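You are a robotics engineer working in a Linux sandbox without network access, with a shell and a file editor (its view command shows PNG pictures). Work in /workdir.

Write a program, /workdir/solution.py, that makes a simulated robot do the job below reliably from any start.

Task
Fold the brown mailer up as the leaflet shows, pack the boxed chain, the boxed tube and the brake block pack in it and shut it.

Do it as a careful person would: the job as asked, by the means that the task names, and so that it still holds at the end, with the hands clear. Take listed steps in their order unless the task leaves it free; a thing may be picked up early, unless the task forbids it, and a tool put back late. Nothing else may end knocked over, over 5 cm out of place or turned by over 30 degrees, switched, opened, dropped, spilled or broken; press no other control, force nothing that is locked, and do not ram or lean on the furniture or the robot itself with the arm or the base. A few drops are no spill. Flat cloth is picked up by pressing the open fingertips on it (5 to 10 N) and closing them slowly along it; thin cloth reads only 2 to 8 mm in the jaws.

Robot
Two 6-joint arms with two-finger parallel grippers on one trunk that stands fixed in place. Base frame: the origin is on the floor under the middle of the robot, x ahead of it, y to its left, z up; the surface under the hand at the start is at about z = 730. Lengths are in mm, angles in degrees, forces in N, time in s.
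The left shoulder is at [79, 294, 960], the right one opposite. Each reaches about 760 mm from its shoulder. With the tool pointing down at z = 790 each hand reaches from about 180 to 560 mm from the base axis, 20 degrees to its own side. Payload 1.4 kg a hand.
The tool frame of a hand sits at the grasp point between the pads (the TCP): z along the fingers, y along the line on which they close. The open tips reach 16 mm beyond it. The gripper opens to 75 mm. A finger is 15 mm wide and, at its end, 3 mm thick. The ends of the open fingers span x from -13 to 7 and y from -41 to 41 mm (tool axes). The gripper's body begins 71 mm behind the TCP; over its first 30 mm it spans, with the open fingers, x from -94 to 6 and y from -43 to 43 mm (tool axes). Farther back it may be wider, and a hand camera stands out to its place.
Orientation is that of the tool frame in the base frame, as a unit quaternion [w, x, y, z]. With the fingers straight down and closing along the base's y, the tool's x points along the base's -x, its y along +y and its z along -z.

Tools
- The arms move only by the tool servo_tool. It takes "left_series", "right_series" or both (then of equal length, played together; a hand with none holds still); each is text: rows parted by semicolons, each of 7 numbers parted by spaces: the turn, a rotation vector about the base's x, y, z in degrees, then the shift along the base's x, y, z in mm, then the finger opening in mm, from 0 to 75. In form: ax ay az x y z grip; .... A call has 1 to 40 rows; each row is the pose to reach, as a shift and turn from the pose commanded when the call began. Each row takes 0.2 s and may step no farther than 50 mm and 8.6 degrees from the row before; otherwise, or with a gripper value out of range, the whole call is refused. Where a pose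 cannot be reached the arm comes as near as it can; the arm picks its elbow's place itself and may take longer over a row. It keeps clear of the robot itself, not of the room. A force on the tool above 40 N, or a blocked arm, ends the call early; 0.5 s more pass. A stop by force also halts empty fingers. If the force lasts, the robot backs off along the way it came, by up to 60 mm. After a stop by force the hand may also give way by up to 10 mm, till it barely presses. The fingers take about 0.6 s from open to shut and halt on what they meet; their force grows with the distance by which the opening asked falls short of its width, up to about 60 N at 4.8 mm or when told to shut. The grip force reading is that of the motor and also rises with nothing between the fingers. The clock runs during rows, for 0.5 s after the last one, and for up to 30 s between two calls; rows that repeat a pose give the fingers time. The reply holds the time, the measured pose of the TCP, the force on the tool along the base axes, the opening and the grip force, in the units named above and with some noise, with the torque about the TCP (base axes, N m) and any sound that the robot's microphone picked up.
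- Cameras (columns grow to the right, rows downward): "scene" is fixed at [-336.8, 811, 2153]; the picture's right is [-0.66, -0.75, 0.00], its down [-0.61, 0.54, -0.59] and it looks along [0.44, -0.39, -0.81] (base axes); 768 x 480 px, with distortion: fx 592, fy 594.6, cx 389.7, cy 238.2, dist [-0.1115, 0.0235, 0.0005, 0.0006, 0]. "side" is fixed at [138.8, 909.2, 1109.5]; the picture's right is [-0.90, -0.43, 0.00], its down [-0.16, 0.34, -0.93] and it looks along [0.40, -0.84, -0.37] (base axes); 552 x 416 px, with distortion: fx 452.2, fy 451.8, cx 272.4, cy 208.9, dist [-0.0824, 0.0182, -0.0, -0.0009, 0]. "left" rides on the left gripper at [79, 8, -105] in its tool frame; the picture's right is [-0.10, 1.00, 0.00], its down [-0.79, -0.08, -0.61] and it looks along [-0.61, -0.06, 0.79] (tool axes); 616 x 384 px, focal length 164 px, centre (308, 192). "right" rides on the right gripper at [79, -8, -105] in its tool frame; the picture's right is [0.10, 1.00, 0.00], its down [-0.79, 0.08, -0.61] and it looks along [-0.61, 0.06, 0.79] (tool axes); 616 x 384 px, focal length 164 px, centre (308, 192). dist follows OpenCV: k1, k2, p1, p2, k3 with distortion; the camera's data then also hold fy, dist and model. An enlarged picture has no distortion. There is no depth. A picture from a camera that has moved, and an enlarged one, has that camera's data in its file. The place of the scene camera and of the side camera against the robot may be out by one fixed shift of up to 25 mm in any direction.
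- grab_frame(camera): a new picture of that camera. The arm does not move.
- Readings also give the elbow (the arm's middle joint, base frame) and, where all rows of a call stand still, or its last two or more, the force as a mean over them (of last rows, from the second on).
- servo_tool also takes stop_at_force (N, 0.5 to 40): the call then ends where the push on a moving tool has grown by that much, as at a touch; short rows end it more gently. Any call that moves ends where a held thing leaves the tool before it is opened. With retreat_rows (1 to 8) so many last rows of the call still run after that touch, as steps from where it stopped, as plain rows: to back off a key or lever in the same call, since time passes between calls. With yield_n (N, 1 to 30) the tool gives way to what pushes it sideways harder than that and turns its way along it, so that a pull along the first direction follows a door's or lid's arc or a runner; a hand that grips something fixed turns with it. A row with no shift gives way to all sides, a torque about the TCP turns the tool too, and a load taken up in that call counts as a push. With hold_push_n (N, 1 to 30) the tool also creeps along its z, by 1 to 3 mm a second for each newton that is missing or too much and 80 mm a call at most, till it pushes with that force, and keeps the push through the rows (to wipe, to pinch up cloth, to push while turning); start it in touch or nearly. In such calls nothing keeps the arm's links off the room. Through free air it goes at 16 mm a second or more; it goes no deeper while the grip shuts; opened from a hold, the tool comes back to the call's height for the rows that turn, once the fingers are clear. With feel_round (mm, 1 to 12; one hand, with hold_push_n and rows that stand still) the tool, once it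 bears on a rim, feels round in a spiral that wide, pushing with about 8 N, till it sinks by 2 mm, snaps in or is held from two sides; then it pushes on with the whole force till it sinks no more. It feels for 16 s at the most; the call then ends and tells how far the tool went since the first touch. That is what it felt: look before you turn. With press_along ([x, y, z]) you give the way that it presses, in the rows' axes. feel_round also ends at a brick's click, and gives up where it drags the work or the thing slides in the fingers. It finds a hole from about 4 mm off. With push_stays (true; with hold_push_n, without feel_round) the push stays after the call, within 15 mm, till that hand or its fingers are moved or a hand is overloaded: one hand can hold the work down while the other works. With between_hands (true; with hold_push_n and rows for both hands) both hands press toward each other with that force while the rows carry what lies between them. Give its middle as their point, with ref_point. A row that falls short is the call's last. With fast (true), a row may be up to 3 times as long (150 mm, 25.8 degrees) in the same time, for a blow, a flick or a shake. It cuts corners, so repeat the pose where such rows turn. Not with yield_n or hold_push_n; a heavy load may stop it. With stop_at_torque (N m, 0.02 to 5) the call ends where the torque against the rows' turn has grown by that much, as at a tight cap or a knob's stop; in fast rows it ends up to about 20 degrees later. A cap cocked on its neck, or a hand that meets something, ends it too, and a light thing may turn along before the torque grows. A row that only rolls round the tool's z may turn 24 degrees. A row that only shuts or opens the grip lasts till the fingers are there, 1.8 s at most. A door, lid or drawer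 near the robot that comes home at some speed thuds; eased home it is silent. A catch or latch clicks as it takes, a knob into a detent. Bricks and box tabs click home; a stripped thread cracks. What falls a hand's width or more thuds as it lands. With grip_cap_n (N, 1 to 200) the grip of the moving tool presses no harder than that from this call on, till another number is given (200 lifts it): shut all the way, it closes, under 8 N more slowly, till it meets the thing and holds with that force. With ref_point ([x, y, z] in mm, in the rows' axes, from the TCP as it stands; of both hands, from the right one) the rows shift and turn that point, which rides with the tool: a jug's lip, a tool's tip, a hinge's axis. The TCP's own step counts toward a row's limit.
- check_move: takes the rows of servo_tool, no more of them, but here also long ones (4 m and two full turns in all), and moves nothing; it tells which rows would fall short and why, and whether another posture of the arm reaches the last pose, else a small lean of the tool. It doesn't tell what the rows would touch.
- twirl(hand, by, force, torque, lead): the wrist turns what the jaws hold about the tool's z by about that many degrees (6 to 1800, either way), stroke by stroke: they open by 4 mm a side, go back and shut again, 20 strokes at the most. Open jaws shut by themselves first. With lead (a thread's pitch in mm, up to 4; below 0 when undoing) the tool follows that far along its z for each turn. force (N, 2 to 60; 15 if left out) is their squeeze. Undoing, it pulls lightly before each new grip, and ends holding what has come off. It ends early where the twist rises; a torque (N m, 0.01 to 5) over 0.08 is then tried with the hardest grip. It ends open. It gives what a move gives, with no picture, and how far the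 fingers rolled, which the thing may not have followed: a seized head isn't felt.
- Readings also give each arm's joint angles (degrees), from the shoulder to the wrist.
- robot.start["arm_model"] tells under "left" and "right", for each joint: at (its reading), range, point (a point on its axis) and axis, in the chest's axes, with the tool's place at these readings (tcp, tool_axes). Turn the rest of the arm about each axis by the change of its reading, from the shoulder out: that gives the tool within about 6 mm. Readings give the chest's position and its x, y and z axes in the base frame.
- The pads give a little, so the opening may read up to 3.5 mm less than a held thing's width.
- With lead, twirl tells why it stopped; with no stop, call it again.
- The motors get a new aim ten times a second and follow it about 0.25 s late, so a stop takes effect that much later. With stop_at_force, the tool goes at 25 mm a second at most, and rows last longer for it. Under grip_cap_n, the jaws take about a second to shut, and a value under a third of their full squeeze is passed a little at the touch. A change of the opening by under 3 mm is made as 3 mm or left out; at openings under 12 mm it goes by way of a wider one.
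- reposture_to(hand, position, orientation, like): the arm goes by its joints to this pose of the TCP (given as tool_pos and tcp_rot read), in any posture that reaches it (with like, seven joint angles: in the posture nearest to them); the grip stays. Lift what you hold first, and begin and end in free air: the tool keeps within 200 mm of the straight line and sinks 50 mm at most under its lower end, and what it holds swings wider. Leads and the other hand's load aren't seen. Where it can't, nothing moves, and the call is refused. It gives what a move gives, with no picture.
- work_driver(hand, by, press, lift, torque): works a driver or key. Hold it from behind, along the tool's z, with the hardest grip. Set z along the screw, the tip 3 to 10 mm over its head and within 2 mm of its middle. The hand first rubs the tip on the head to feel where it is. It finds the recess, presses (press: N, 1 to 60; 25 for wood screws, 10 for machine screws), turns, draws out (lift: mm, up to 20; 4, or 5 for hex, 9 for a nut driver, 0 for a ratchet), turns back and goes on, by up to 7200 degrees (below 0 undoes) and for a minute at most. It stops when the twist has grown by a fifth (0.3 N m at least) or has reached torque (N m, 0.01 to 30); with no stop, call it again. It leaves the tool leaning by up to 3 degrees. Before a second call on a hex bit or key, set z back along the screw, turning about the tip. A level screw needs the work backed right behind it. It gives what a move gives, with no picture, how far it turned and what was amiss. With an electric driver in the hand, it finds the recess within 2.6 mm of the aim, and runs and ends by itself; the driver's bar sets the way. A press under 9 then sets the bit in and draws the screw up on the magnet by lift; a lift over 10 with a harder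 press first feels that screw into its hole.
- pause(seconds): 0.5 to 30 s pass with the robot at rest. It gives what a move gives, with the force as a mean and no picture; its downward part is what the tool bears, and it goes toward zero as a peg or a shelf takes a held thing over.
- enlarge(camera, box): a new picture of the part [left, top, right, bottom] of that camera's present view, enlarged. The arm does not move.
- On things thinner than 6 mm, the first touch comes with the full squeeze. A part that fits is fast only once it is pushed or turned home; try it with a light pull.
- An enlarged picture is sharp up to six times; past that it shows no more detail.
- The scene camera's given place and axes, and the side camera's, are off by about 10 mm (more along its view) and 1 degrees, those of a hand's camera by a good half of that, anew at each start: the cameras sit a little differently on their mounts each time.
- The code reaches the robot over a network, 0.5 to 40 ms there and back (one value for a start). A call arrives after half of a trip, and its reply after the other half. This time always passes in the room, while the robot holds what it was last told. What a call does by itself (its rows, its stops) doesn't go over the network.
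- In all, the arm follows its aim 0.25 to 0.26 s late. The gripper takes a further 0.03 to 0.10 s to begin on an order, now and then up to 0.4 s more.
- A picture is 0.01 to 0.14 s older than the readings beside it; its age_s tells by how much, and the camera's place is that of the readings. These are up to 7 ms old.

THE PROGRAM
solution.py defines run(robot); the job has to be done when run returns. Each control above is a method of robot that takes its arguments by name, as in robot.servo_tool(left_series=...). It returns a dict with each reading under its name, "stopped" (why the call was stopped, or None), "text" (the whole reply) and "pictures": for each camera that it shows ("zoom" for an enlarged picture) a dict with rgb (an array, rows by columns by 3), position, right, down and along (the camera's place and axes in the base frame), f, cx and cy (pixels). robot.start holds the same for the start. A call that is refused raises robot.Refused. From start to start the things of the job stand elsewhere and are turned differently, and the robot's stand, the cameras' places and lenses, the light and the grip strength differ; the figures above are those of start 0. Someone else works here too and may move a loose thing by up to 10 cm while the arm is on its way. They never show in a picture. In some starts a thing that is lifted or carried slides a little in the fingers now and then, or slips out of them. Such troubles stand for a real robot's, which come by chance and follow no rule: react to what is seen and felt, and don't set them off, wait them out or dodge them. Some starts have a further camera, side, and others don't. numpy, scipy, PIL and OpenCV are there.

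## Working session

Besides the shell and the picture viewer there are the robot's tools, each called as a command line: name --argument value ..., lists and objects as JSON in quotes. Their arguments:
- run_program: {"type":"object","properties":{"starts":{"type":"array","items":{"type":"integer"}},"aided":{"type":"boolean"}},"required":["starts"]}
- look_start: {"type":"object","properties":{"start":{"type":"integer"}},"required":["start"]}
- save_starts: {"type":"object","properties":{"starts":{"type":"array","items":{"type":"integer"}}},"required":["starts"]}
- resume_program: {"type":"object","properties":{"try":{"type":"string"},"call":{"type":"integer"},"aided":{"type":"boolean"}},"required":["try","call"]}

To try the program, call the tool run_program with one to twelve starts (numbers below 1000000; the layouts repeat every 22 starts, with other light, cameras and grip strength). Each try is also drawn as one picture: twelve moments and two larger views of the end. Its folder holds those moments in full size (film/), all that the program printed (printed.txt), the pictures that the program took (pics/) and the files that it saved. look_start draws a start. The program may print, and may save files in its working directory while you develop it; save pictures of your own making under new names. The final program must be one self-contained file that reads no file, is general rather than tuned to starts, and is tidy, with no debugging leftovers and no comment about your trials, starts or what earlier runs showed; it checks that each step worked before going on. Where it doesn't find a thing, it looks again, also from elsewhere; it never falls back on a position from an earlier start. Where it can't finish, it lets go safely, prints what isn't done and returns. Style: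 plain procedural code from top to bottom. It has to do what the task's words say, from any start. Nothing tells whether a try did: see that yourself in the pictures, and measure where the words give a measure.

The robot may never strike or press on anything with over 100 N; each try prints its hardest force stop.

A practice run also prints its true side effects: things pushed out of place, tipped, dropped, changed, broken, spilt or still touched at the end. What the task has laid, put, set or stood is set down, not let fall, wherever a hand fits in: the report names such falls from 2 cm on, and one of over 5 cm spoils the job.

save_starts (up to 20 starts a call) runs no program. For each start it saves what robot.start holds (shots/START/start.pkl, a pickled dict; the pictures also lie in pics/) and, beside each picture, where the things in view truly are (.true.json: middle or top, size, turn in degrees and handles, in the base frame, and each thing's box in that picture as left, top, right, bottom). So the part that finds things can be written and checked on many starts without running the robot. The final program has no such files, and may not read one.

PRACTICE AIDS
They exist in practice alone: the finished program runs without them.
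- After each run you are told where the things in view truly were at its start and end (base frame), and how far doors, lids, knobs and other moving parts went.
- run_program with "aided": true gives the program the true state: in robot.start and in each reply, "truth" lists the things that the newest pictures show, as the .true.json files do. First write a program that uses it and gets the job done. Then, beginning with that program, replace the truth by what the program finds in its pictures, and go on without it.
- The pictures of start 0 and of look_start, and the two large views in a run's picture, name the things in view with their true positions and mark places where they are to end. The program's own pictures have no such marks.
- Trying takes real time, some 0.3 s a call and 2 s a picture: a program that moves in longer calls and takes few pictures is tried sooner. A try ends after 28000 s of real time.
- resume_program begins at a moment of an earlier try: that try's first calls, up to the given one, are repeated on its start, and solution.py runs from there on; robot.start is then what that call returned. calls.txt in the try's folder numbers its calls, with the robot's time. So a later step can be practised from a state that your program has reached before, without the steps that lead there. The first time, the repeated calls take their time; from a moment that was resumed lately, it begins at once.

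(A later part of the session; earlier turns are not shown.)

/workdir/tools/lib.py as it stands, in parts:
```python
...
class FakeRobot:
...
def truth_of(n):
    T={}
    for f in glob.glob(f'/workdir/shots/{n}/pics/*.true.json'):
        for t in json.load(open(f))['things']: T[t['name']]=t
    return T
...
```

```bash
cd /workdir && ls && cat src/a_motion.py src/b_kin.py
```

```text
exp
pics
runs
shots
solution.py
src
start0
tools
v
import numpy as np
import cv2
from scipy.optimize import least_squares
from scipy.spatial.transform import Rotation

HANDS = ("left", "right")
TABLE = 730.0
TIP = np.array([0.0, 0.0, 16.0])
UP = np.array([0.0, 0.0, 1.0])
S = {}


def vec(*a):
    return np.array(a, float)


def unit(a):
    return np.asarray(a, float) / np.linalg.norm(a)


def turn(axis, degrees):
    return Rotation.from_rotvec(unit(axis) * np.radians(degrees)).as_matrix()


def rotvec(R):
    return np.degrees(Rotation.from_matrix(R).as_rotvec())


def from_rotvec(degrees):
    return Rotation.from_rotvec(np.radians(degrees)).as_matrix()


def frame(p, R=np.eye(3)):
    T = np.eye(4)
    T[:3, :3], T[:3, 3] = R, p
    return T


def inv(T):
    return frame(-T[:3, :3].T @ T[:3, 3], T[:3, :3].T)


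def apply(T, points):
    return np.asarray(points, float) @ T[:3, :3].T + T[:3, 3]


def axes(z, x):
    """Tool axes with the fingers along z and the camera's side toward x."""
    z = unit(z)
    y = unit(np.cross(z, x))
    return np.column_stack([np.cross(y, z), y, z])


def between(A, B, s):
    R = from_rotvec(s * rotvec(B[:3, :3] @ A[:3, :3].T)) @ A[:3, :3]
    return frame(A[:3, 3] + s * (B[:3, 3] - A[:3, 3]), R)


def note(reply):
    """Keep the newest readings. All poses are those of the point between the fingertips."""
    for hand in HANDS:
        if hand + "_tool_pos" in reply:
            w, x, y, z = reply[hand + "_tcp_rot"]
            R = Rotation.from_quat([x, y, z, w]).as_matrix()
            arm = S[hand]
            arm["read"] = frame(reply[hand + "_tool_pos"], R) @ frame(TIP)
            arm["force"] = np.array(reply[hand + "_force"], float)
            arm["torque"] = np.array(reply[hand + "_torque"], float)
            arm["squeeze"] = reply[hand + "_grasp_force"]
            arm["width"] = reply[hand + "_width"]
            arm["joints"] = np.delete(reply[hand + "_joint angles"], 2)
    return reply


def begin(robot):
    S.clear()
    S.update(robot=robot, left={}, right={})
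    note(robot.start)
    for hand in HANDS:
        S[hand].update(aim=S[hand]["read"].copy(), grip=S[hand]["width"])
        S[hand]["chain"] = arm_chain(robot.start["arm_model"][hand], np.array(robot.start["chest position"]))


def play(rows, **options):
    """Send rows of (pose, opening) for one hand or both; tells why the arm stopped, if it did."""
    count = len(next(iter(rows.values())))
    for first in range(0, count, 40):
        series = {}
        for hand, poses in rows.items():
            start = S[hand]["aim"] @ frame(-TIP)
            lines = []
            for T, grip in poses[first:first + 40]:
                tcp = T @ frame(-TIP)
                numbers = [*rotvec(tcp[:3, :3] @ start[:3, :3].T), *(tcp[:3, 3] - start[:3, 3]), grip]
                lines.append(" ".join(f"{n:.2f}" for n in numbers))
            series[hand + "_series"] = ";".join(lines)
        reply = note(S["robot"].servo_tool(**series, **options))
        why = reply["stopped"] or next((reply[key] for key in reply if "out of reach" in key), None)
        for hand, poses in rows.items():
            T, grip = poses[first:first + 40][-1]
            S[hand].update(aim=S[hand]["read"].copy() if why else T, grip=grip)
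        if why:
            return why
    return None


def rows_through(hand, poses, speed, grip=None, rest=0):
    grip = S[hand]["grip"] if grip is None else grip
    rows, A = [], S[hand]["aim"]
    for B in poses:
        way = np.linalg.norm(B[:3, 3] - A[:3, 3]) / (0.2 * speed)
        swing = np.linalg.norm(rotvec(B[:3, :3] @ A[:3, :3].T)) / np.clip(speed / 15, 2.0, 8.3)
        n = max(1, int(np.ceil(max(way, swing) - 1e-6)))
        rows += [(between(A, B, (i + 1) / n), grip) for i in range(n)]
        A = B
    return rows + [(A, grip)] * rest


def move(hand, poses, speed=150, grip=None, rest=0, **options):
    return play({hand: rows_through(hand, poses, speed, grip, rest)}, **options)
def arm_chain(model, chest):
    keep = [0, 1, 3, 4, 5, 6]
    chain = {key: np.array(model[key], float)[keep] for key in ("at", "range", "point", "axis")}
    chain["point"] = chain["point"] + chest
    R = Rotation.from_matrix(np.array(model["tool_axes"], float).T).as_matrix()
    chain["tip"] = frame(np.array(model["tcp"]) + chest, R) @ frame(TIP)
    chain["cross"] = [np.cross(np.eye(3), unit(a)) for a in chain["axis"]]
    return chain


def forward(chain, q):
    """The fingertips' pose at joint angles q, with each joint's point and axis."""
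    R, p = np.eye(3), np.zeros(3)
    points, directions = [], []
    for K, point, axis, a in zip(chain["cross"], chain["point"], chain["axis"], np.radians(q - chain["at"])):
        points.append(R @ point + p)
        directions.append(R @ axis)
        R = R @ (np.eye(3) + np.sin(a) * K + (1 - np.cos(a)) * K @ K)
        p = points[-1] - R @ point
    return frame(p, R) @ chain["tip"], np.array(points), np.array(directions)


def inverse(chain, goal, q):
    """Joint angles near q for a pose, and the degrees left to the nearest joint end (below 0: out of reach)."""
    q = np.array(q, float)
    for _ in range(40):
        T, points, directions = forward(chain, q)
        error = np.r_[goal[:3, 3] - T[:3, 3], 200 * np.radians(rotvec(goal[:3, :3] @ T[:3, :3].T))]
        if np.linalg.norm(error) < 0.02:
            return q, min(np.min(q - chain["range"][:, 0]), np.min(chain["range"][:, 1] - q))
        J = np.vstack([np.cross(directions, T[:3, 3] - points).T, 200 * directions.T])
        step = np.degrees(np.linalg.solve(J.T @ J + 60 * np.eye(6), J.T @ error))
        q += step * min(1.0, 25 / np.abs(step).max())
    return q, -50.0 - np.linalg.norm(error)


STIFFNESS = np.array([300.0, 300.0, 300.0, 12.0, 11.0, 10.0])


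def pushing(hand, T, force):
    """The pose to command so that the soft joints leave the fingertips at T, exerting this force."""
    chain = S[hand]["chain"]
    q, _ = inverse(chain, T, S[hand]["joints"])
    _, points, directions = forward(chain, q)
    torque = np.cross(directions, T[:3, 3] - points) @ force / 1000
    return forward(chain, q + np.degrees(torque / STIFFNESS))[0]
```

```bash
cd /workdir && cat src/z_dev.py exp/common.py exp/e5.py exp/e9.py; cat tools/build.py tools/last.sh
```

```text
# ---------------------------------------------------------------- dev helpers
import pickle, time, traceback
from PIL import Image
np.set_printoptions(precision=1, suppress=True, linewidth=200)
DEV = dict(n=0, calls=[], truth={}, t0=time.time(), simt=0)


def log(*a):
    with open("log.txt", "a") as f:
        print(f"[{DEV.get('base', 0) + len(DEV['calls'])} {DEV['simt']:.0f}s]", *a, file=f)


class Spy:
    def __init__(self, robot):
        self.r = robot; self.start = robot.start; self.Refused = robot.Refused
        self.keep("start", {}, robot.start); DEV['calls'].clear()
        DEV['cams'] = dict(robot.start.get('pictures', {}))
    def keep(self, name, kw, r):
        for t in r.get("truth", []): DEV["truth"][t["name"].replace("brown mailer ", "")] = dict(t, call=len(DEV['calls']) + 1)
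        DEV['simt'] = r.get('time', DEV['simt'])
        DEV['last'] = r
        DEV["calls"].append((name, kw, {k: (v if k != "pictures" else {c: {a: b for a, b in p.items() if a != 'rgb'} for c, p in v.items()}) for k, v in r.items()}))
        if r.get('stopped'): log('STOPPED', r['stopped'])
        for k in r:
            if not (k.startswith(('left_', 'right_', 'chest')) or 'joints allow' in k or k in ('stopped', 'text', 'time', 'truth', 'pictures', 'taken', 'arm_model', 'stops so far') or k.startswith('stopped in')) and name not in ('check_move', 'enlarge'): log('NOTE', k, r[k])
    def __getattr__(self, name):
        def call(**kw):
            r = getattr(self.r, name)(**kw); self.keep(name, kw, r); return r
        return call


def dev_proj(p, X):
    d = np.array(X) - p['position']
    x = d @ p['right'] / (d @ p['along']); y = d @ p['down'] / (d @ p['along'])
    k = p.get('dist', [0] * 5); r2 = x * x + y * y; s = 1 + k[0] * r2 + k[1] * r2 * r2
    return np.array([p['cx'] + p['f'] * x * s, p['cy'] + p.get('fy', p['f']) * y * s]), d @ p['along']


def snap(name, X, half=150, cam='side'):
    if cam not in DEV['cams']:
        DEV['cams'][cam] = S['robot'].grab_frame(camera=cam)['pictures'][cam]
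    p = DEV['cams'][cam]; c, d = dev_proj(p, X); H, W = p['rgb'].shape[:2]
    h = min(half * p['f'] / d, H / 2 - 1); w = h * W / H
    c = np.clip(c, [w, h], [W - w, H - h])
    z = S['robot'].enlarge(camera=cam, box=[int(c[0] - w), int(c[1] - h), int(c[0] + w), int(c[1] + h)])
    Image.fromarray(z['pictures']['zoom']['rgb']).save(f"s{DEV['n']:02d}_{name}.png"); DEV['n'] += 1


def true_box():
    m = DEV['truth']['brown mailer']
    return frame([m['centre'][0], m['centre'][1], TABLE], turn(UP, m['yaw']))


def angles():
    n = len(DEV['calls']); m = DEV['truth'].get('brown mailer')
    if not m: return ''
    ab = lambda k: ''.join(w[0] for w in k.split()).upper() if k != 'lid' else 'LID'
    return f"M{m['centre'][0]:.0f},{m['centre'][1]:.0f},{m['centre'][2]:.0f},{m['yaw']:.0f},t{m.get('tilt')}{'' if m['call']>=n else '?'} " + ' '.join(f"{ab(k)}={t['now']:.0f}" for k, t in sorted(DEV['truth'].items()) if 'now' in t and t['call'] >= n and abs(t['now'])>0.5)


def state(hand, M=np.eye(4), tag=''):
    a = S[hand]; A = inv(M) @ a['aim']; Rd = inv(M) @ a['read']
    log(tag, hand[0], 'aim', A[:3, 3], 'read', Rd[:3, 3], 'F', a['force'] @ M[:3, :3], 'w', a['width'], angles())


def mark(name):
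    n = DEV.get('base', 0) + len(DEV['calls'])
    log('MARK', name, 'call', n, 'real', round(time.time() - DEV['t0']), angles())
    pickle.dump((n, {k: v for k, v in S.items() if k != 'robot'}), open(f'mark_{name}.pkl', 'wb'))


def resume(robot):
    import base64, zlib
    n, state = pickle.loads(zlib.decompress(base64.b64decode(RESUME)))
    S.clear(); S.update(state); S['robot'] = robot; DEV['base'] = n


def must(why):
    if why: raise RuntimeError(why)


def run(robot):
    spy = Spy(robot)
    try:
        main(spy)
    except Exception:
        log('\n'.join(l for l in traceback.format_exc().splitlines()[3:] if not set(l) <= set(' ~^')))
    finally:
        pickle.dump(DEV['calls'], open('calls.pkl', 'wb'))
        pickle.dump({k: v for k, v in S.items() if k != 'robot'}, open('S.pkl', 'wb'))
        log('real time', time.time() - DEV['t0'])
_move=move
def move(*a,**k): must(_move(*a,**k))
sn=lambda a:np.sin(np.radians(a)); cs=lambda a:np.cos(np.radians(a))
def touch(hand, T, M, step=1.5, verbose=False):
    f0=None
    for i in range(14):
        move(hand, [frame(-UP*step*i) @ T])
        f=S[hand]['force'][2]
        if verbose: state(hand, M, 'touching')
        if f0 is None: f0=f
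        if f > f0+3.5: break
    state(hand, M, 'touch')
    return S[hand]['read'][2,3]-T[2,3]+0.15*(f-f0)
def hold(hand, T, M, f=18):
    move(hand, [frame(UP*20)@T])
    dz=touch(hand, frame(UP*15)@T, M, 2.5)
    T0=S[hand]['read'].copy()
    move(hand, [pushing(hand,T0,-f*UP)], speed=60); state(hand, M, 'hold')
def handsnap(hand, name, box=(208,110,408,235)):
    z = S['robot'].enlarge(camera=hand, box=list(box))
    Image.fromarray(z['pictures']['zoom']['rgb']).save(f"s{DEV['n']:02d}_{name}.png"); DEV['n'] += 1
def feel(hand, T, depth=16):
    move(hand,[frame(8*UP)@T, T], speed=60)
    why=_move(hand,[frame(-depth*UP)@T], speed=5, stop_at_force=5)
    assert why
    return S[hand]['read']
def place(hand,T,n=1,**k):
    move(hand,[T],rest=3,**k)
    for i in range(n):
        move(hand,[T@inv(S[hand]['read'])@S[hand]['aim']],rest=1)
    return S[hand]['aim']@inv(T)
def rebegin(robot):
    resume(robot); DEV['base']=0; note(robot.start)
    for h in HANDS: S[h].update(aim=S[h]['read'].copy(),grip=S[h]['width'])
def press(hand,n,rest=4,**k):
    move(hand,[],rest=rest,hold_push_n=n,press_along=[0,0,-1],**k)
def lift_off(hand,dz=40,**k):
    move(hand,[frame((dz+20)*UP)@S[hand]['aim']],speed=80,rest=3,**k)
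    S[hand]['aim']=frame(1.5*UP)@S[hand]['read']
def main(robot):
    begin(robot)
    M = true_box()
    def P(p, z=(0,0,-1), x=(0,-1,0)): return M @ frame(p, axes(z, x))
    def H(p,a,which,w):   # finger 'which' (+1: toward +v) at p, hand's top leaning toward +v by a
        R=axes((0,-sn(a),-cs(a)),(-1,0,0)); s=np.sign(R[1,1])*which
        return M@frame(p,R)@frame([0,-s*w/2,0])
    def tip(which):
        T=inv(M)@S['left']['read']; return apply(T,[0,np.sign(T[1,1])*which*S['left']['width']/2,0])
    def st(t): state('left',M,f'{t} {tip(-1)} {tip(1)} g{DEV["last"].get("left_grasp_force")} T{(np.array(DEV["last"].get("left_torque",[0,0,0]))@M[:3,:3]*1000)[0]:.0f}')
    u=-35
    move('left',[H([u,-127,60],0,-1,75)],grip=75)
    a0=-5; zB=2.8
    B=[u,-53,zB]
    D=place('left',frame(6*UP)@H(B,a0,1,75),speed=60); st('above')
    K=dict(hold_push_n=28,press_along=[0,0,-1])
    move('left',[],rest=6,**K); st('press')
    move('left',[],grip=0,rest=1,grip_cap_n=14); st('shut')
    w=S['left']['width']
    move('left',[],grip=w-3.5,rest=1,grip_cap_n=200); st('squeeze')
    move('left',[D@frame(6*UP)@H(B,a0+b,1,w)@frame([0,np.sign((inv(M)@S['left']['read'])[1,1])*(w-75)/2,0]) for b in [1,2,3,4,5,7,*range(9,31,3)]],speed=30,**K); st(30)
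    handsnap('left','up')
    snap('up', apply(M,[0,-60,30]), 120, 'side')
    if S['left']['width']<55: return
    move('left',[],grip=75,rest=1,grip_cap_n=200); st('open')
    move('left',[frame(70*UP)@S['left']['aim']]); st('away')
    log('offset',S['left']['read'][:3,3]-S['left']['aim'][:3,3])
    S['left']['aim'][2,3]=S['left']['read'][2,3]+1.5
    S['right']['grip']=0
    hold('right', P([75,10,0],(-0.55,0.25,-1),(0,-1,0)), M, 22)
    M=true_box(); u=-50
    move('left',[H([u,-130,40],-30,-1,0),H([u,-130,7],-32,-1,0)],grip=0); st('front')
    mark('front')
    def arc(th,r,off): return H([u,-59-r*cs(th)-off*sn(th), 1.5+r*sn(th)-off*cs(th)],np.interp(th,[40,80],[-35,-15]),-1,0)
    last=10
    for top in (45,60,90,90,110,130,150):
        move('left', [arc(th,46,4) for th in np.arange(last,top+1,5)], speed=60); state('left', M, top)
        last=max(15,top-60)
        move('left', [arc(th,46,4) for th in np.arange(top,last-1,-10)], speed=60); state('left', M, 'rel')
        if top in (90,130): snap(str(top), apply(M,[0,-60,30]), 120, 'side')
    for i in range(2):
        note(robot.pause(seconds=5)); state('left', M)
def main(robot):
    rebegin(robot)
    M=true_box()
    def P(p, z=(0,0,-1), x=(0,-1,0)): return M @ frame(p, axes(z, x))
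    def H(p,a,which,w):
        R=axes((0,-sn(a),-cs(a)),(-1,0,0)); s=np.sign(R[1,1])*which
        return M@frame(p,R)@frame([0,-s*w/2,0])
    def st(t,h='left'): state(h,M,f'{t}')
    lift_off('left'); st('away')
    u=-50; w=20
    move('left',[H([u,-132,30],-36,-1,w)],grip=w)
    R=P([75,10,14],(-0.55,0.25,-1),(0,-1,0))
    move('right',[frame(60*UP)@R,R],grip=0,rest=2); press('right',28,8); st('hold','right')
    M=true_box()
    place('left',H([u,-132,8],-36,-1,w))
    z0=6+touch('left',H([u,-132,6],-36,-1,w),M,step=1.5,verbose=True)
    move('left',[H([u,-130,z0],-36,-1,w),H([u,-114,z0-1],-40,-1,w)],speed=20); st('under')
    handsnap('left','under')
    def arc(th,r,off): return H([u,-59-r*cs(th)-off*sn(th), z0+1.5+r*sn(th)-off*cs(th)],np.interp(th,[40,80],[-40,-15]),-1,w)
    for th in (10,20,30,40,50):
        move('left',[arc(th,50,4)],speed=40); st(th)
    assert DEV['truth']['front wall']['now']>20
    move('left',[arc(th,50,4) for th in (40,30,20,10)],speed=40); st('rel')
    mark('rel')
import sys,glob,base64,zlib,pickle
parts=sorted(glob.glob('/workdir/src/*.py'))+[a for a in sys.argv[1:] if a.endswith('.py')]
txt='\n\n'.join(open(p).read() for p in parts)
res=None
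for a in sys.argv[1:]:
    if '=' in a: txt+='\n'+a+'\n'
    elif ':' in a:
        run,name=a.split(':'); d=glob.glob(f'/workdir/runs/{int(run):03d}_*')[0]
        b=open(f'{d}/mark_{name}.pkl','rb').read(); res=name
        txt+='\nRESUME=%r\n'%base64.b64encode(zlib.compress(b))
        print('resume',d.split('/')[-1],pickle.loads(b)[0])
txt+='\nRESUME_AT=%r\n'%res
open('/workdir/solution.py','w').write(txt)
compile(txt,'solution.py','exec')
#!/bin/bash
cd /workdir; d=$(ls -d runs/* | tail -1); echo $d; cat $d/log.txt | cut -c1-260 | tail -${3:-200}; ls $d/s[0-9]*.png >/dev/null 2>&1 && python3 tools/mont.py v/a.png ${1:-3} ${2:-500} $d/s[0-9]*.png
```

```bash
cd /workdir && cat tools/model.py tools/lib.py tools/dry.py; ls runs | tail -5; ls start0/pics v
```

```text
# offline geometry: hand/arm/box clouds, clearances, drawing. exec after lib.py
from scipy.spatial import cKDTree
from PIL import Image
sn=lambda a:np.sin(np.radians(a)); cs=lambda a:np.cos(np.radians(a))
FH=[0,25,45,58,68,87]; FX=[-7,-28,-47,-66,-92,-94]; FT=[3,8,15,21,25,25]
def hand_boxes(w,hand):
    B=[]
    for s in (1,-1):
        for i in range(len(FH)-2):
            B.append([[x,s*(w/2+t*k),-h] for h,xl,t in zip(FH[i:i+2],FX[i:i+2],FT[i:i+2]) for x in (xl,6) for k in (0,1)])
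    box=lambda x,y,z:[[a,b,c] for c in z for a in x for b in y]
    yy=max(43,w/2+25)
    B.append(box((-94,6),(-yy,yy),(-68,-87))); B.append(box((-94,6),(-43,43),(-87,-117)))
    B.append(box((-70,-16),(-27,27),(-117,-215)))
    c=8 if hand=='left' else -8
    B.append(box((63,95),(c-14,c+14),(-105,-137)))
    B.append([[x,c*k+y,z+dz] for x,z,k in ((-15,-165,0),(70,-125,1)) for dz in (-5,5) for y in (-5,5)])
    return np.array(B,float)
def fill(b,step=6):
    b=b.reshape(2,2,2,3); n=[int(np.ceil(np.linalg.norm(np.take(b,1,a)-np.take(b,0,a),axis=-1).max()/step))+1 for a in range(3)]
    g=np.stack(np.meshgrid(*[np.linspace(0,1,k) for k in n],indexing='ij'),-1).reshape(-1,3); g=g[((g==0)|(g==1)).any(1)]
    W=np.stack([1-g,g],-1); return np.einsum('ni,nj,nk,ijkc->nc',W[:,0],W[:,1],W[:,2],b)
_HC={}
def hand_cloud(w,hand):
    k=(round(w),hand)
    if k not in _HC: _HC[k]=np.vstack([fill(b,5 if i<8 else 9) for i,b in enumerate(hand_boxes(w,hand))])
    return _HC[k]
def arm_caps(hand,q):
    T,P,A=forward(S[hand]['chain'],q)
    return [(P[1],P[2],38),(P[2],P[2],50),(P[2]+.25*(P[3]-P[2]),P[3],36),(P[3],P[4]+15*A[4],34)]
def cap_balls(C): return np.array([[*(a+(b-a)*t),r] for a,b,r in C for t in np.linspace(0,1,2+int(np.linalg.norm(b-a)/15))])
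def mirror(p): return [(-u,v) for u,v in p][::-1]
def panels():
    P={'base':(None,None,None,[(-98.3,-59),(98.3,-59),(98.3,59),(-98.3,59)])}
    P['FW']=('base',(0,-59),(0,-1),[(-95,-120),(95,-120),(95,-59),(-95,-59)])
    P['BW']=('base',(0,59),(0,1),[(-95,59),(95,59),(95,120),(-95,120)])
    P['LID']=('BW',(0,120),(0,1),[(-87,120),(87,120),(87,234.3),(-87,234.3)])
    P['TF']=('LID',(0,234.3),(0,1),[(-85,234.3),(85,234.3),(85,278),(75,288.5),(-75,288.5),(-85,278)])
    for n,s in (('L',-1),('R',1)):
        m=lambda p:[(s*u,v) for u,v in p]
        for e,k in (('F',-1),('B',1)): P[n+e+'E']=(e+'W',(95*s,0),(s,0),m([(u,k*v) for u,v in [(95,62),(148,62),(151,65),(151,102),(134,118),(95,118)]]))
        P[n+'OW']=('base',(98.3*s,0),(s,0),m([(98.3,-59),(159.3,-59),(159.3,59),(98.3,59)]))
        P[n+'WT']=(n+'OW',(159.3*s,0),(s,0),m([(159.3,-56),(166,-56),(166,56),(159.3,56)]))
        P[n+'IW']=(n+'WT',(166*s,0),(s,0),m([(166,-54),(224,-54),(224,54),(166,54)]))
        P[n+'LW']=('LID',(87*s,0),(s,0),m([(87,123),(110,134),(128,158),(139,190),(139,215),(130,228),(87,231)]))
    return P
PAN=panels()
def box_polys(M,ang):
    F={};out={}
    for n,(par,p,d,poly) in PAN.items():
        if par is None: F[n]=M@frame([0,0,1.5])
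        else:
            p=vec(*p,0); F[n]=F[par]@frame(p,turn(np.cross([*d,0],UP),ang.get(n,0)))@frame(-p)
        out[n]=(F[n],np.array(poly,float))
    return out
def poly_dist(F,poly,X):
    L=apply(inv(F),X); a=poly; e=np.roll(poly,-1,0)-a; r=L[:,None,:2]-a
    t=np.clip((r*e).sum(-1)/(e*e).sum(-1),0,1); d=np.linalg.norm(r-t[...,None]*e,axis=-1).min(1)
    c=e[:,0]*r[...,1]-e[:,1]*r[...,0]; d[(c>=0).all(1)|(c<=0).all(1)]=0
    return np.hypot(d,L[:,2])-1.5
def solve(hand,T):
    b=vec(60,300 if hand=='left' else -300); w=apply(T,[-43,0,-183]); j1=-np.degrees(np.arctan2(w[1]-b[1],w[0]-b[0]))
    best=None
    for j6 in (0,-90,90):
        q,m=inverse(S[hand]['chain'],T,[j1,35,110,30,90,j6])
        if m>-50:
            q[5]=(q[5]+180)%360-180; r=S[hand]['chain']['range']; m=min((q-r[:,0]).min(),(r[:,1]-q).min(),168-q[2],q[2]-35)
        if best is None or m>best[1]: best=(q,m)
        if m>0: break
    return best
def check(poses,M=None,ang={},near=6):
    """poses: hand -> (T,width)"""
    txt=[];C={};Bl={}
    for h,(T,w) in poses.items():
        q,m=solve(h,T); C[h]=apply(T,hand_cloud(w,h)); Bl[h]=cap_balls(arm_caps(h,q))
        s=f"{h[0]} m{m:.0f} q{q.round().astype(int).tolist()} low{C[h][:,2].min()-730:.0f}"
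        X=np.vstack([np.c_[C[h],np.zeros(len(C[h]))],Bl[h][-8:]]); d=(np.hypot(np.maximum(X[:,0]-140,0),np.maximum(abs(X[:,2]-885)-12,0))-X[:,3]).min()
        if d<25: s+=f' PLATE{d:.0f}'
        if M is not None:
            s+=''.join(f' {n}:{d:.0f}' for n,(F,p) in box_polys(M,ang).items() if (d:=poly_dist(F,p,C[h]).min())<near)
        txt.append(s)
    if len(C)==2:
        tl,tr=cKDTree(C['left']),cKDTree(C['right']); l,r=Bl['left'],Bl['right']
        d=min(tl.query(C['right'])[0].min(),(tl.query(r[:,:3])[0]-r[:,3]).min(),(tr.query(l[:,:3])[0]-l[:,3]).min(),(np.linalg.norm(l[:,None,:3]-r[:,:3],axis=-1)-l[:,3:]-r[:,3]).min())
        txt.append(f'GAP{d:.0f}')
    return ' | '.join(txt)
def draw(poses,M=None,ang={},eye=(-0.5,1,0.6),at=None,scale=1.0,size=(480,400),cam=None,img=None):
    at=M[:3,3]+[0,0,80] if at is None else np.array(at); f=-unit(eye); r=unit(np.cross(f,UP if abs(f[2])<.99 else [1,0,0])); d=np.cross(f,r)
    def pr(X):
        X=np.asarray(X,float)
        if cam is not None:
            D=X-cam['position']; z=D@cam['along']; return np.stack([cam['cx']+cam['f']*(D@cam['right'])/z,cam['cy']+cam['f']*(D@cam['down'])/z],-1),z
        return np.stack([(X-at)@r*scale+size[0]/2,(X-at)@d*scale+size[1]/2],-1),(X-at)@f
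    im=np.full((size[1],size[0],3),255,np.uint8) if img is None else img.copy(); Z=np.full(im.shape[:2],1e9); faces=[]
    if M is not None:
        for n,(F,p) in box_polys(M,ang).items(): faces.append((apply(F,np.c_[p,np.zeros(len(p))]),(215,165,105)))
    for h,(T,w) in poses.items():
        for b in hand_boxes(w,h):
            b=apply(T,b)
            for k in ((0,1,3,2),(4,5,7,6),(0,1,5,4),(2,3,7,6),(0,2,6,4),(1,3,7,5)): faces.append((b[list(k)],(120,150,220) if h=='left' else (130,200,130)))
    yy,xx=np.mgrid[:im.shape[0],:im.shape[1]]
    for X,c in faces:
        p,z=pr(X); ip=[np.round(p*16).astype(np.int32)]
        if img is not None: cv2.polylines(im,ip,True,(255,255,0) if c[0]>200 else (0,255,255),1,cv2.LINE_AA,4); continue
        m=np.zeros(im.shape[:2],np.uint8); cv2.fillPoly(m,ip,1,shift=4); cv2.polylines(m,ip,True,2,1,shift=4); k=m>0
        co=np.linalg.lstsq(np.c_[p,np.ones(len(p))],z,rcond=None)[0]; zz=np.clip(co[0]*xx[k]+co[1]*yy[k]+co[2],z.min(),z.max())-(m[k]==2)*.7
        n=np.cross(X[1]-X[0],X[2]-X[0]); sh=.6+.4*abs(n@unit([.3,.5,.8]))/(np.linalg.norm(n)+1e-9)
        ok=zz<Z[k]; Y,Xx=yy[k][ok],xx[k][ok]; Z[Y,Xx]=zz[ok]; im[Y,Xx]=np.where((m[k][ok]==2)[:,None],40,np.array(c)*sh)
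    for h,(T,w) in poses.items():
        for b in cap_balls(arm_caps(h,solve(h,T)[0]))[::2]:
            p,z=pr(b[:3]); cv2.circle(im,tuple(np.round(p).astype(int).tolist()),int(b[3]*(scale if cam is None else cam['f']/z)),(150,150,150),1,cv2.LINE_AA)
    return im
def save(ims,cols=3,path='/workdir/v/a.png'):
    ims=list(ims)+[np.zeros_like(ims[0])]*(-len(ims)%cols)
    Image.fromarray(np.vstack([np.hstack(ims[i:i+cols]) for i in range(0,len(ims),cols)])).save(path)
import glob,pickle,json,sys
for _p in sorted(glob.glob('/workdir/src/*.py')): exec(compile(open(_p).read(),_p,'exec'))
class FakeRobot:
    def __init__(s,n): s.start=pickle.load(open(f'/workdir/shots/{n}/start.pkl','rb'))
def truth_of(n):
    T={}
    for f in glob.glob(f'/workdir/shots/{n}/pics/*.true.json'):
        for t in json.load(open(f))['things']: T[t['name']]=t
    return T
def log(*a): print(*a)
# kinematic dry run of solution.py: python3 tools/dry.py START
import sys,os,glob,json,pickle,numpy as np
from scipy.spatial.transform import Rotation
G={}
exec(compile(open('/workdir/solution.py').read(),'solution.py','exec'),G)
class Dry:
    class Refused(Exception): pass
    def __init__(s,n):
        s.start=pickle.load(open(f'/workdir/shots/{n}/start.pkl','rb'))
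        T={}
        for f in glob.glob(f'/workdir/shots/{n}/pics/*.true.json'):
            for t in json.load(open(f))['things']: T[t['name']]=t
        s.start['truth']=list(T.values()); s.t=0; s.n=0; s.a={}
        for h in ('left','right'):
            ch=G['arm_chain'](s.start['arm_model'][h],np.array(s.start['chest position']))
            q=np.delete(s.start[h+'_joint angles'],2)
            w,x,y,z=s.start[h+'_tcp_rot']
            s.a[h]=dict(ch=ch,q=q,T=G['frame'](s.start[h+'_tool_pos'],Rotation.from_quat([x,y,z,w]).as_matrix()),w=75.)
    def reply(s,**k):
        r=dict(stopped=None,text='',time=s.t,truth=s.start['truth'],pictures={})
        for h,a in s.a.items():
            x,y,z,w=Rotation.from_matrix(a['T'][:3,:3]).as_quat()
            r.update({h+'_tool_pos':a['T'][:3,3].tolist(),h+'_tcp_rot':[w,x,y,z],h+'_force':[0,0,s.push(h)],h+'_torque':[0,0,0],h+'_width':a['w'],h+'_grasp_force':0,h+'_joint angles':np.insert(a['q'],2,0).tolist()})
        r.update(k); return r
    def push(s,h):
        a=s.a[h]; return 2.5*max(0,730-G['apply'](a['T'],[[0,a['w']/2,16],[0,-a['w']/2,16]])[:,2].min())
    def servo_tool(s,stop_at_force=None,**k):
        s.n+=1; T0={h:s.a[h]['T'].copy() for h in s.a}; worst={}
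        rows={h:[list(map(float,r.split())) for r in k[h+'_series'].split(';')] for h in s.a if h+'_series' in k}
        for i in range(len(next(iter(rows.values())))):
            s.t+=.2
            for h in rows:
                r=rows[h][i]; a=s.a[h]
                a['T']=G['frame'](T0[h][:3,3]+r[3:6],G['from_rotvec'](np.array(r[:3]))@T0[h][:3,:3]); a['w']=r[6] if not(r[6]==0 and a['w']>65 and ('grip_cap_n' in k or 'hold_push_n' in k)) else 70
                q,m=G['inverse'](a['ch'],a['T']@G['frame'](G['TIP']),a['q'])
                if m>-50: a['q']=q
                m=min(m,170-q[2])
                if m<worst.get(h,(8,))[0]: worst[h]=(round(m),i,q.round())
                if stop_at_force and s.push(h)>stop_at_force: return s.reply(stopped='touch')
        s.t+=.5
        if worst: G['log']('!!! MARGIN',worst)
        return s.reply()
    def pause(s,seconds): s.t+=seconds; return s.reply()
    def grab_frame(s,camera): return dict(pictures={camera:s.start['pictures'].get(camera,s.start['pictures']['scene'])})
    def enlarge(s,camera,box): return dict(pictures={'zoom':s.start['pictures']['scene']})
os.makedirs('/tmp/dry',exist_ok=True); os.chdir('/tmp/dry')
if os.path.exists('log.txt'): os.remove('log.txt')
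G['run'](Dry(int(sys.argv[1])))
L=open('log.txt').read().splitlines()
if len(sys.argv)>2: print('\n'.join(l[:200] for l in L))
else:
    for i,l in enumerate(L):
        if '!!!' in l: print(l[:200],'|',L[i+1][:60])
        elif not l.startswith('[') or 'File' in l: print(l[:200])
    print(L[-1])
028_start16
029_start16
030_start16
031_start16
032_start16
start0/pics:
000_left.json
000_left.png
000_right.json
000_right.png
000_scene.json
000_scene.png
000_side.json
000_side.png

v:
a.png
```

View /workdir/start0/pics/000_scene.png

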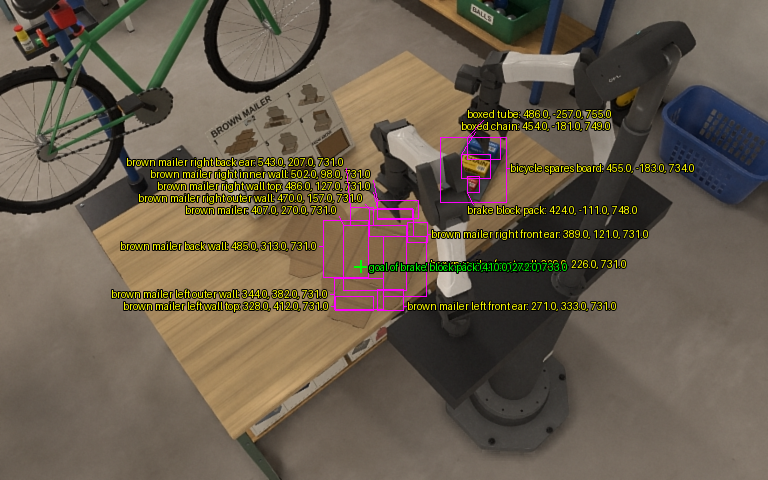

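View /workdir/start0/pics/000_side.png

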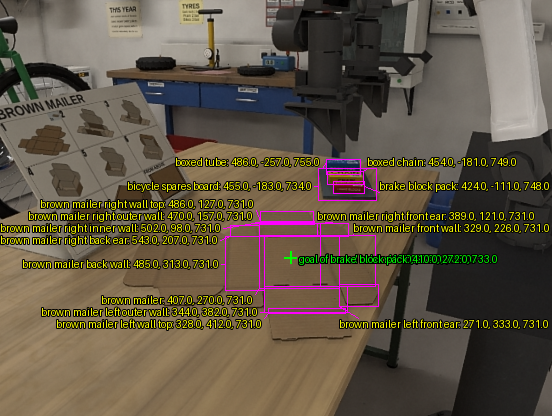

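```bash
cd /workdir && cat tools/rect.py; cat tools/t6.py | head -40; python3 - <<'E'
exec(open('/workdir/tools/lib.py').read())
T=truth_of(3)
for k,t in T.items(): print(k,{a:b for a,b in t.items() if a not in('name','box')}) if ('mailer' not in k or k in('brown mailer','brown mailer left inner wall')) else None
E
```

```text
import pickle,numpy as np,cv2
from PIL import Image
def proj(p,X):
    d=np.array(X)-p['position']
    z=d@p['along']
    x=d@p['right']/z; y=d@p['down']/z
    k=p.get('dist',[0]*5); r2=x*x+y*y; s=1+k[0]*r2+k[1]*r2*r2
    u=np.stack([p['cx']+p['f']*x*s,p['cy']+p.get('fy',p['f'])*y*s],-1)
    u[z<1]=-1
    return u
if __name__=='__main__':
    xs=np.arange(1000,50,-3.0); ys=np.arange(650,-550,-3.0)
    G=np.stack(list(np.meshgrid(xs,ys,indexing='ij'))+[np.full((len(xs),len(ys)),731.)],-1)
    T=[]
    for s in range(20):
        st=pickle.load(open(f'shots/{s}/start.pkl','rb'))
        p=st['pictures']['scene']; u=proj(p,G).astype(np.float32)
        im=cv2.remap(p['rgb'],u[...,0],u[...,1],cv2.INTER_LINEAR)
        for x in range(100,1000,100):
            for y in range(-500,700,100):
                cv2.circle(im,(int((650-y)/3),int((1000-x)/3)),2 if (x,y)==(400,0) else 1,(255,0,0) if y==0 else (0,0,255),-1)
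        cv2.putText(im,str(s),(5,20),0,0.7,(255,255,0),2)
        T.append(im)
    Image.fromarray(np.vstack([np.hstack(T[i*5:i*5+5]) for i in range(4)])).save('v/a.png')
exec(open('tools/lib.py').read()); exec(open('tools/model.py').read())
begin(FakeRobot(16)); M=frame([443,164,730],turn(UP,-106))
L=M@frame([-38,-93,3],axes((0,-sn(3),-cs(3)),(-1,0,0)))
def Q(p,a,w,s,x):
    R=axes((s,np.tan(np.radians(a)),-1),x); k=-np.sign(R[1,1])
    return M@frame(p,R)@frame([0,-k*w/2,0])
for x in ((-1,0,0),(1,0,0),(-1,-.4,0),(-1,-1,0)):
  for s in (-0.4,-0.7):
    print(x,s,check({'left':(L,66),'right':(Q([88,-114,1],38,24,s,x),24)},M,{'FW':9}))
brown mailer {'centre': [404.0, -5.0, 731.0], 'size': [196.0, 118.0, 3.0], 'yaw': -103.0, 'tilt': 0, 'foot_top_z': [730.0, 733.0]}
boxed chain {'centre': [444.0, -348.0, 749.0], 'size': [88.0, 52.0, 20.0], 'yaw': 108.0, 'tilt': 0, 'foot_top_z': [739.0, 759.0]}
boxed tube {'centre': [366.0, -371.0, 755.0], 'size': [92.0, 44.0, 32.0], 'yaw': 105.0, 'tilt': 0, 'foot_top_z': [739.0, 771.0]}
brake block pack {'centre': [517.0, -326.0, 748.0], 'size': [74.0, 36.0, 18.0], 'yaw': 107.0, 'tilt': 0, 'foot_top_z': [739.0, 757.0]}
bicycle spares board {'centre': [443.0, -348.0, 734.0], 'size': [130.0, 240.0, 9.0], 'yaw': 107.0, 'tilt': 0, 'foot_top_z': [730.0, 739.0]}
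```

```bash
cd /workdir && python3 tools/rect.py && python3 - <<'E'
exec(open('/workdir/tools/lib.py').read())
for n in range(20):
    T=truth_of(n); f=lambda k:(f"{T[k]['centre'][0]:.0f},{T[k]['centre'][1]:.0f},{T[k]['yaw']:.0f}" if k in T else '-')
    print(n,'M',f('brown mailer'),'B',f('bicycle spares board'),'c',f('boxed chain'),'t',f('boxed tube'),'b',f('brake block pack'), 'side' in FakeRobot(n).start['pictures'])
E
```

```text
0 M 407,270,-61 B 455,-183,-157 c 454,-181,-156 t 486,-257,-159 b 424,-111,-157 True
1 M 434,298,-98 B - c 654,-149,57 t 586,-103,54 b 718,-191,56 True
2 M 410,222,-29 B - c 522,-113,-67 t 598,-81,-70 b 452,-142,-67 True
3 M 404,-5,-103 B 443,-348,107 c 444,-348,108 t 366,-371,105 b 517,-326,107 True
4 M 406,233,-27 B - c 523,-154,-42 t 579,-95,-45 b 470,-209,-43 True
5 M 418,254,-63 B - c 603,-151,-103 t 682,-171,-106 b 529,-132,-104 True
6 M 364,220,-120 B 336,-210,154 c 337,-208,155 t 301,-282,152 b 370,-140,154 True
7 M 472,129,177 B 431,-281,97 c 433,-281,98 t 352,-290,95 b 508,-272,97 True
8 M 297,132,-70 B 499,-250,73 c 501,-251,74 t 422,-227,71 b 573,-273,73 True
9 M 405,189,-97 B - c 573,-139,71 t 495,-112,68 b 644,-165,70 True
10 M 368,15,-74 B - c 553,-303,97 t 471,-312,94 b 628,-295,96 True
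11 M 359,89,-120 B 355,-332,-180 c 355,-330,-179 t 355,-412,178 b 355,-254,-180 True
12 M 353,157,-103 B - c 497,-308,-67 t 574,-278,-70 b 427,-336,-68 True
13 M 467,256,-61 B - c 573,-206,99 t 491,-217,96 b 648,-195,98 True
14 M 473,173,-167 B 410,-274,19 c 411,-276,20 t 384,-198,17 b 435,-348,19 True
15 M 417,172,-120 B 376,-250,-28 c 375,-252,-27 t 414,-180,-30 b 338,-319,-28 True
16 M 445,162,-106 B 478,-335,-147 c 477,-334,-146 t 521,-403,-149 b 436,-270,-147 True
17 M 447,290,-102 B - c 563,-94,-120 t 633,-137,-123 b 498,-54,-121 True
18 M 405,272,28 B - c 469,-96,-114 t 543,-130,-117 b 399,-65,-115 True
19 M 419,173,159 B 322,-197,79 c 324,-197,80 t 243,-182,77 b 399,-212,79 True
```

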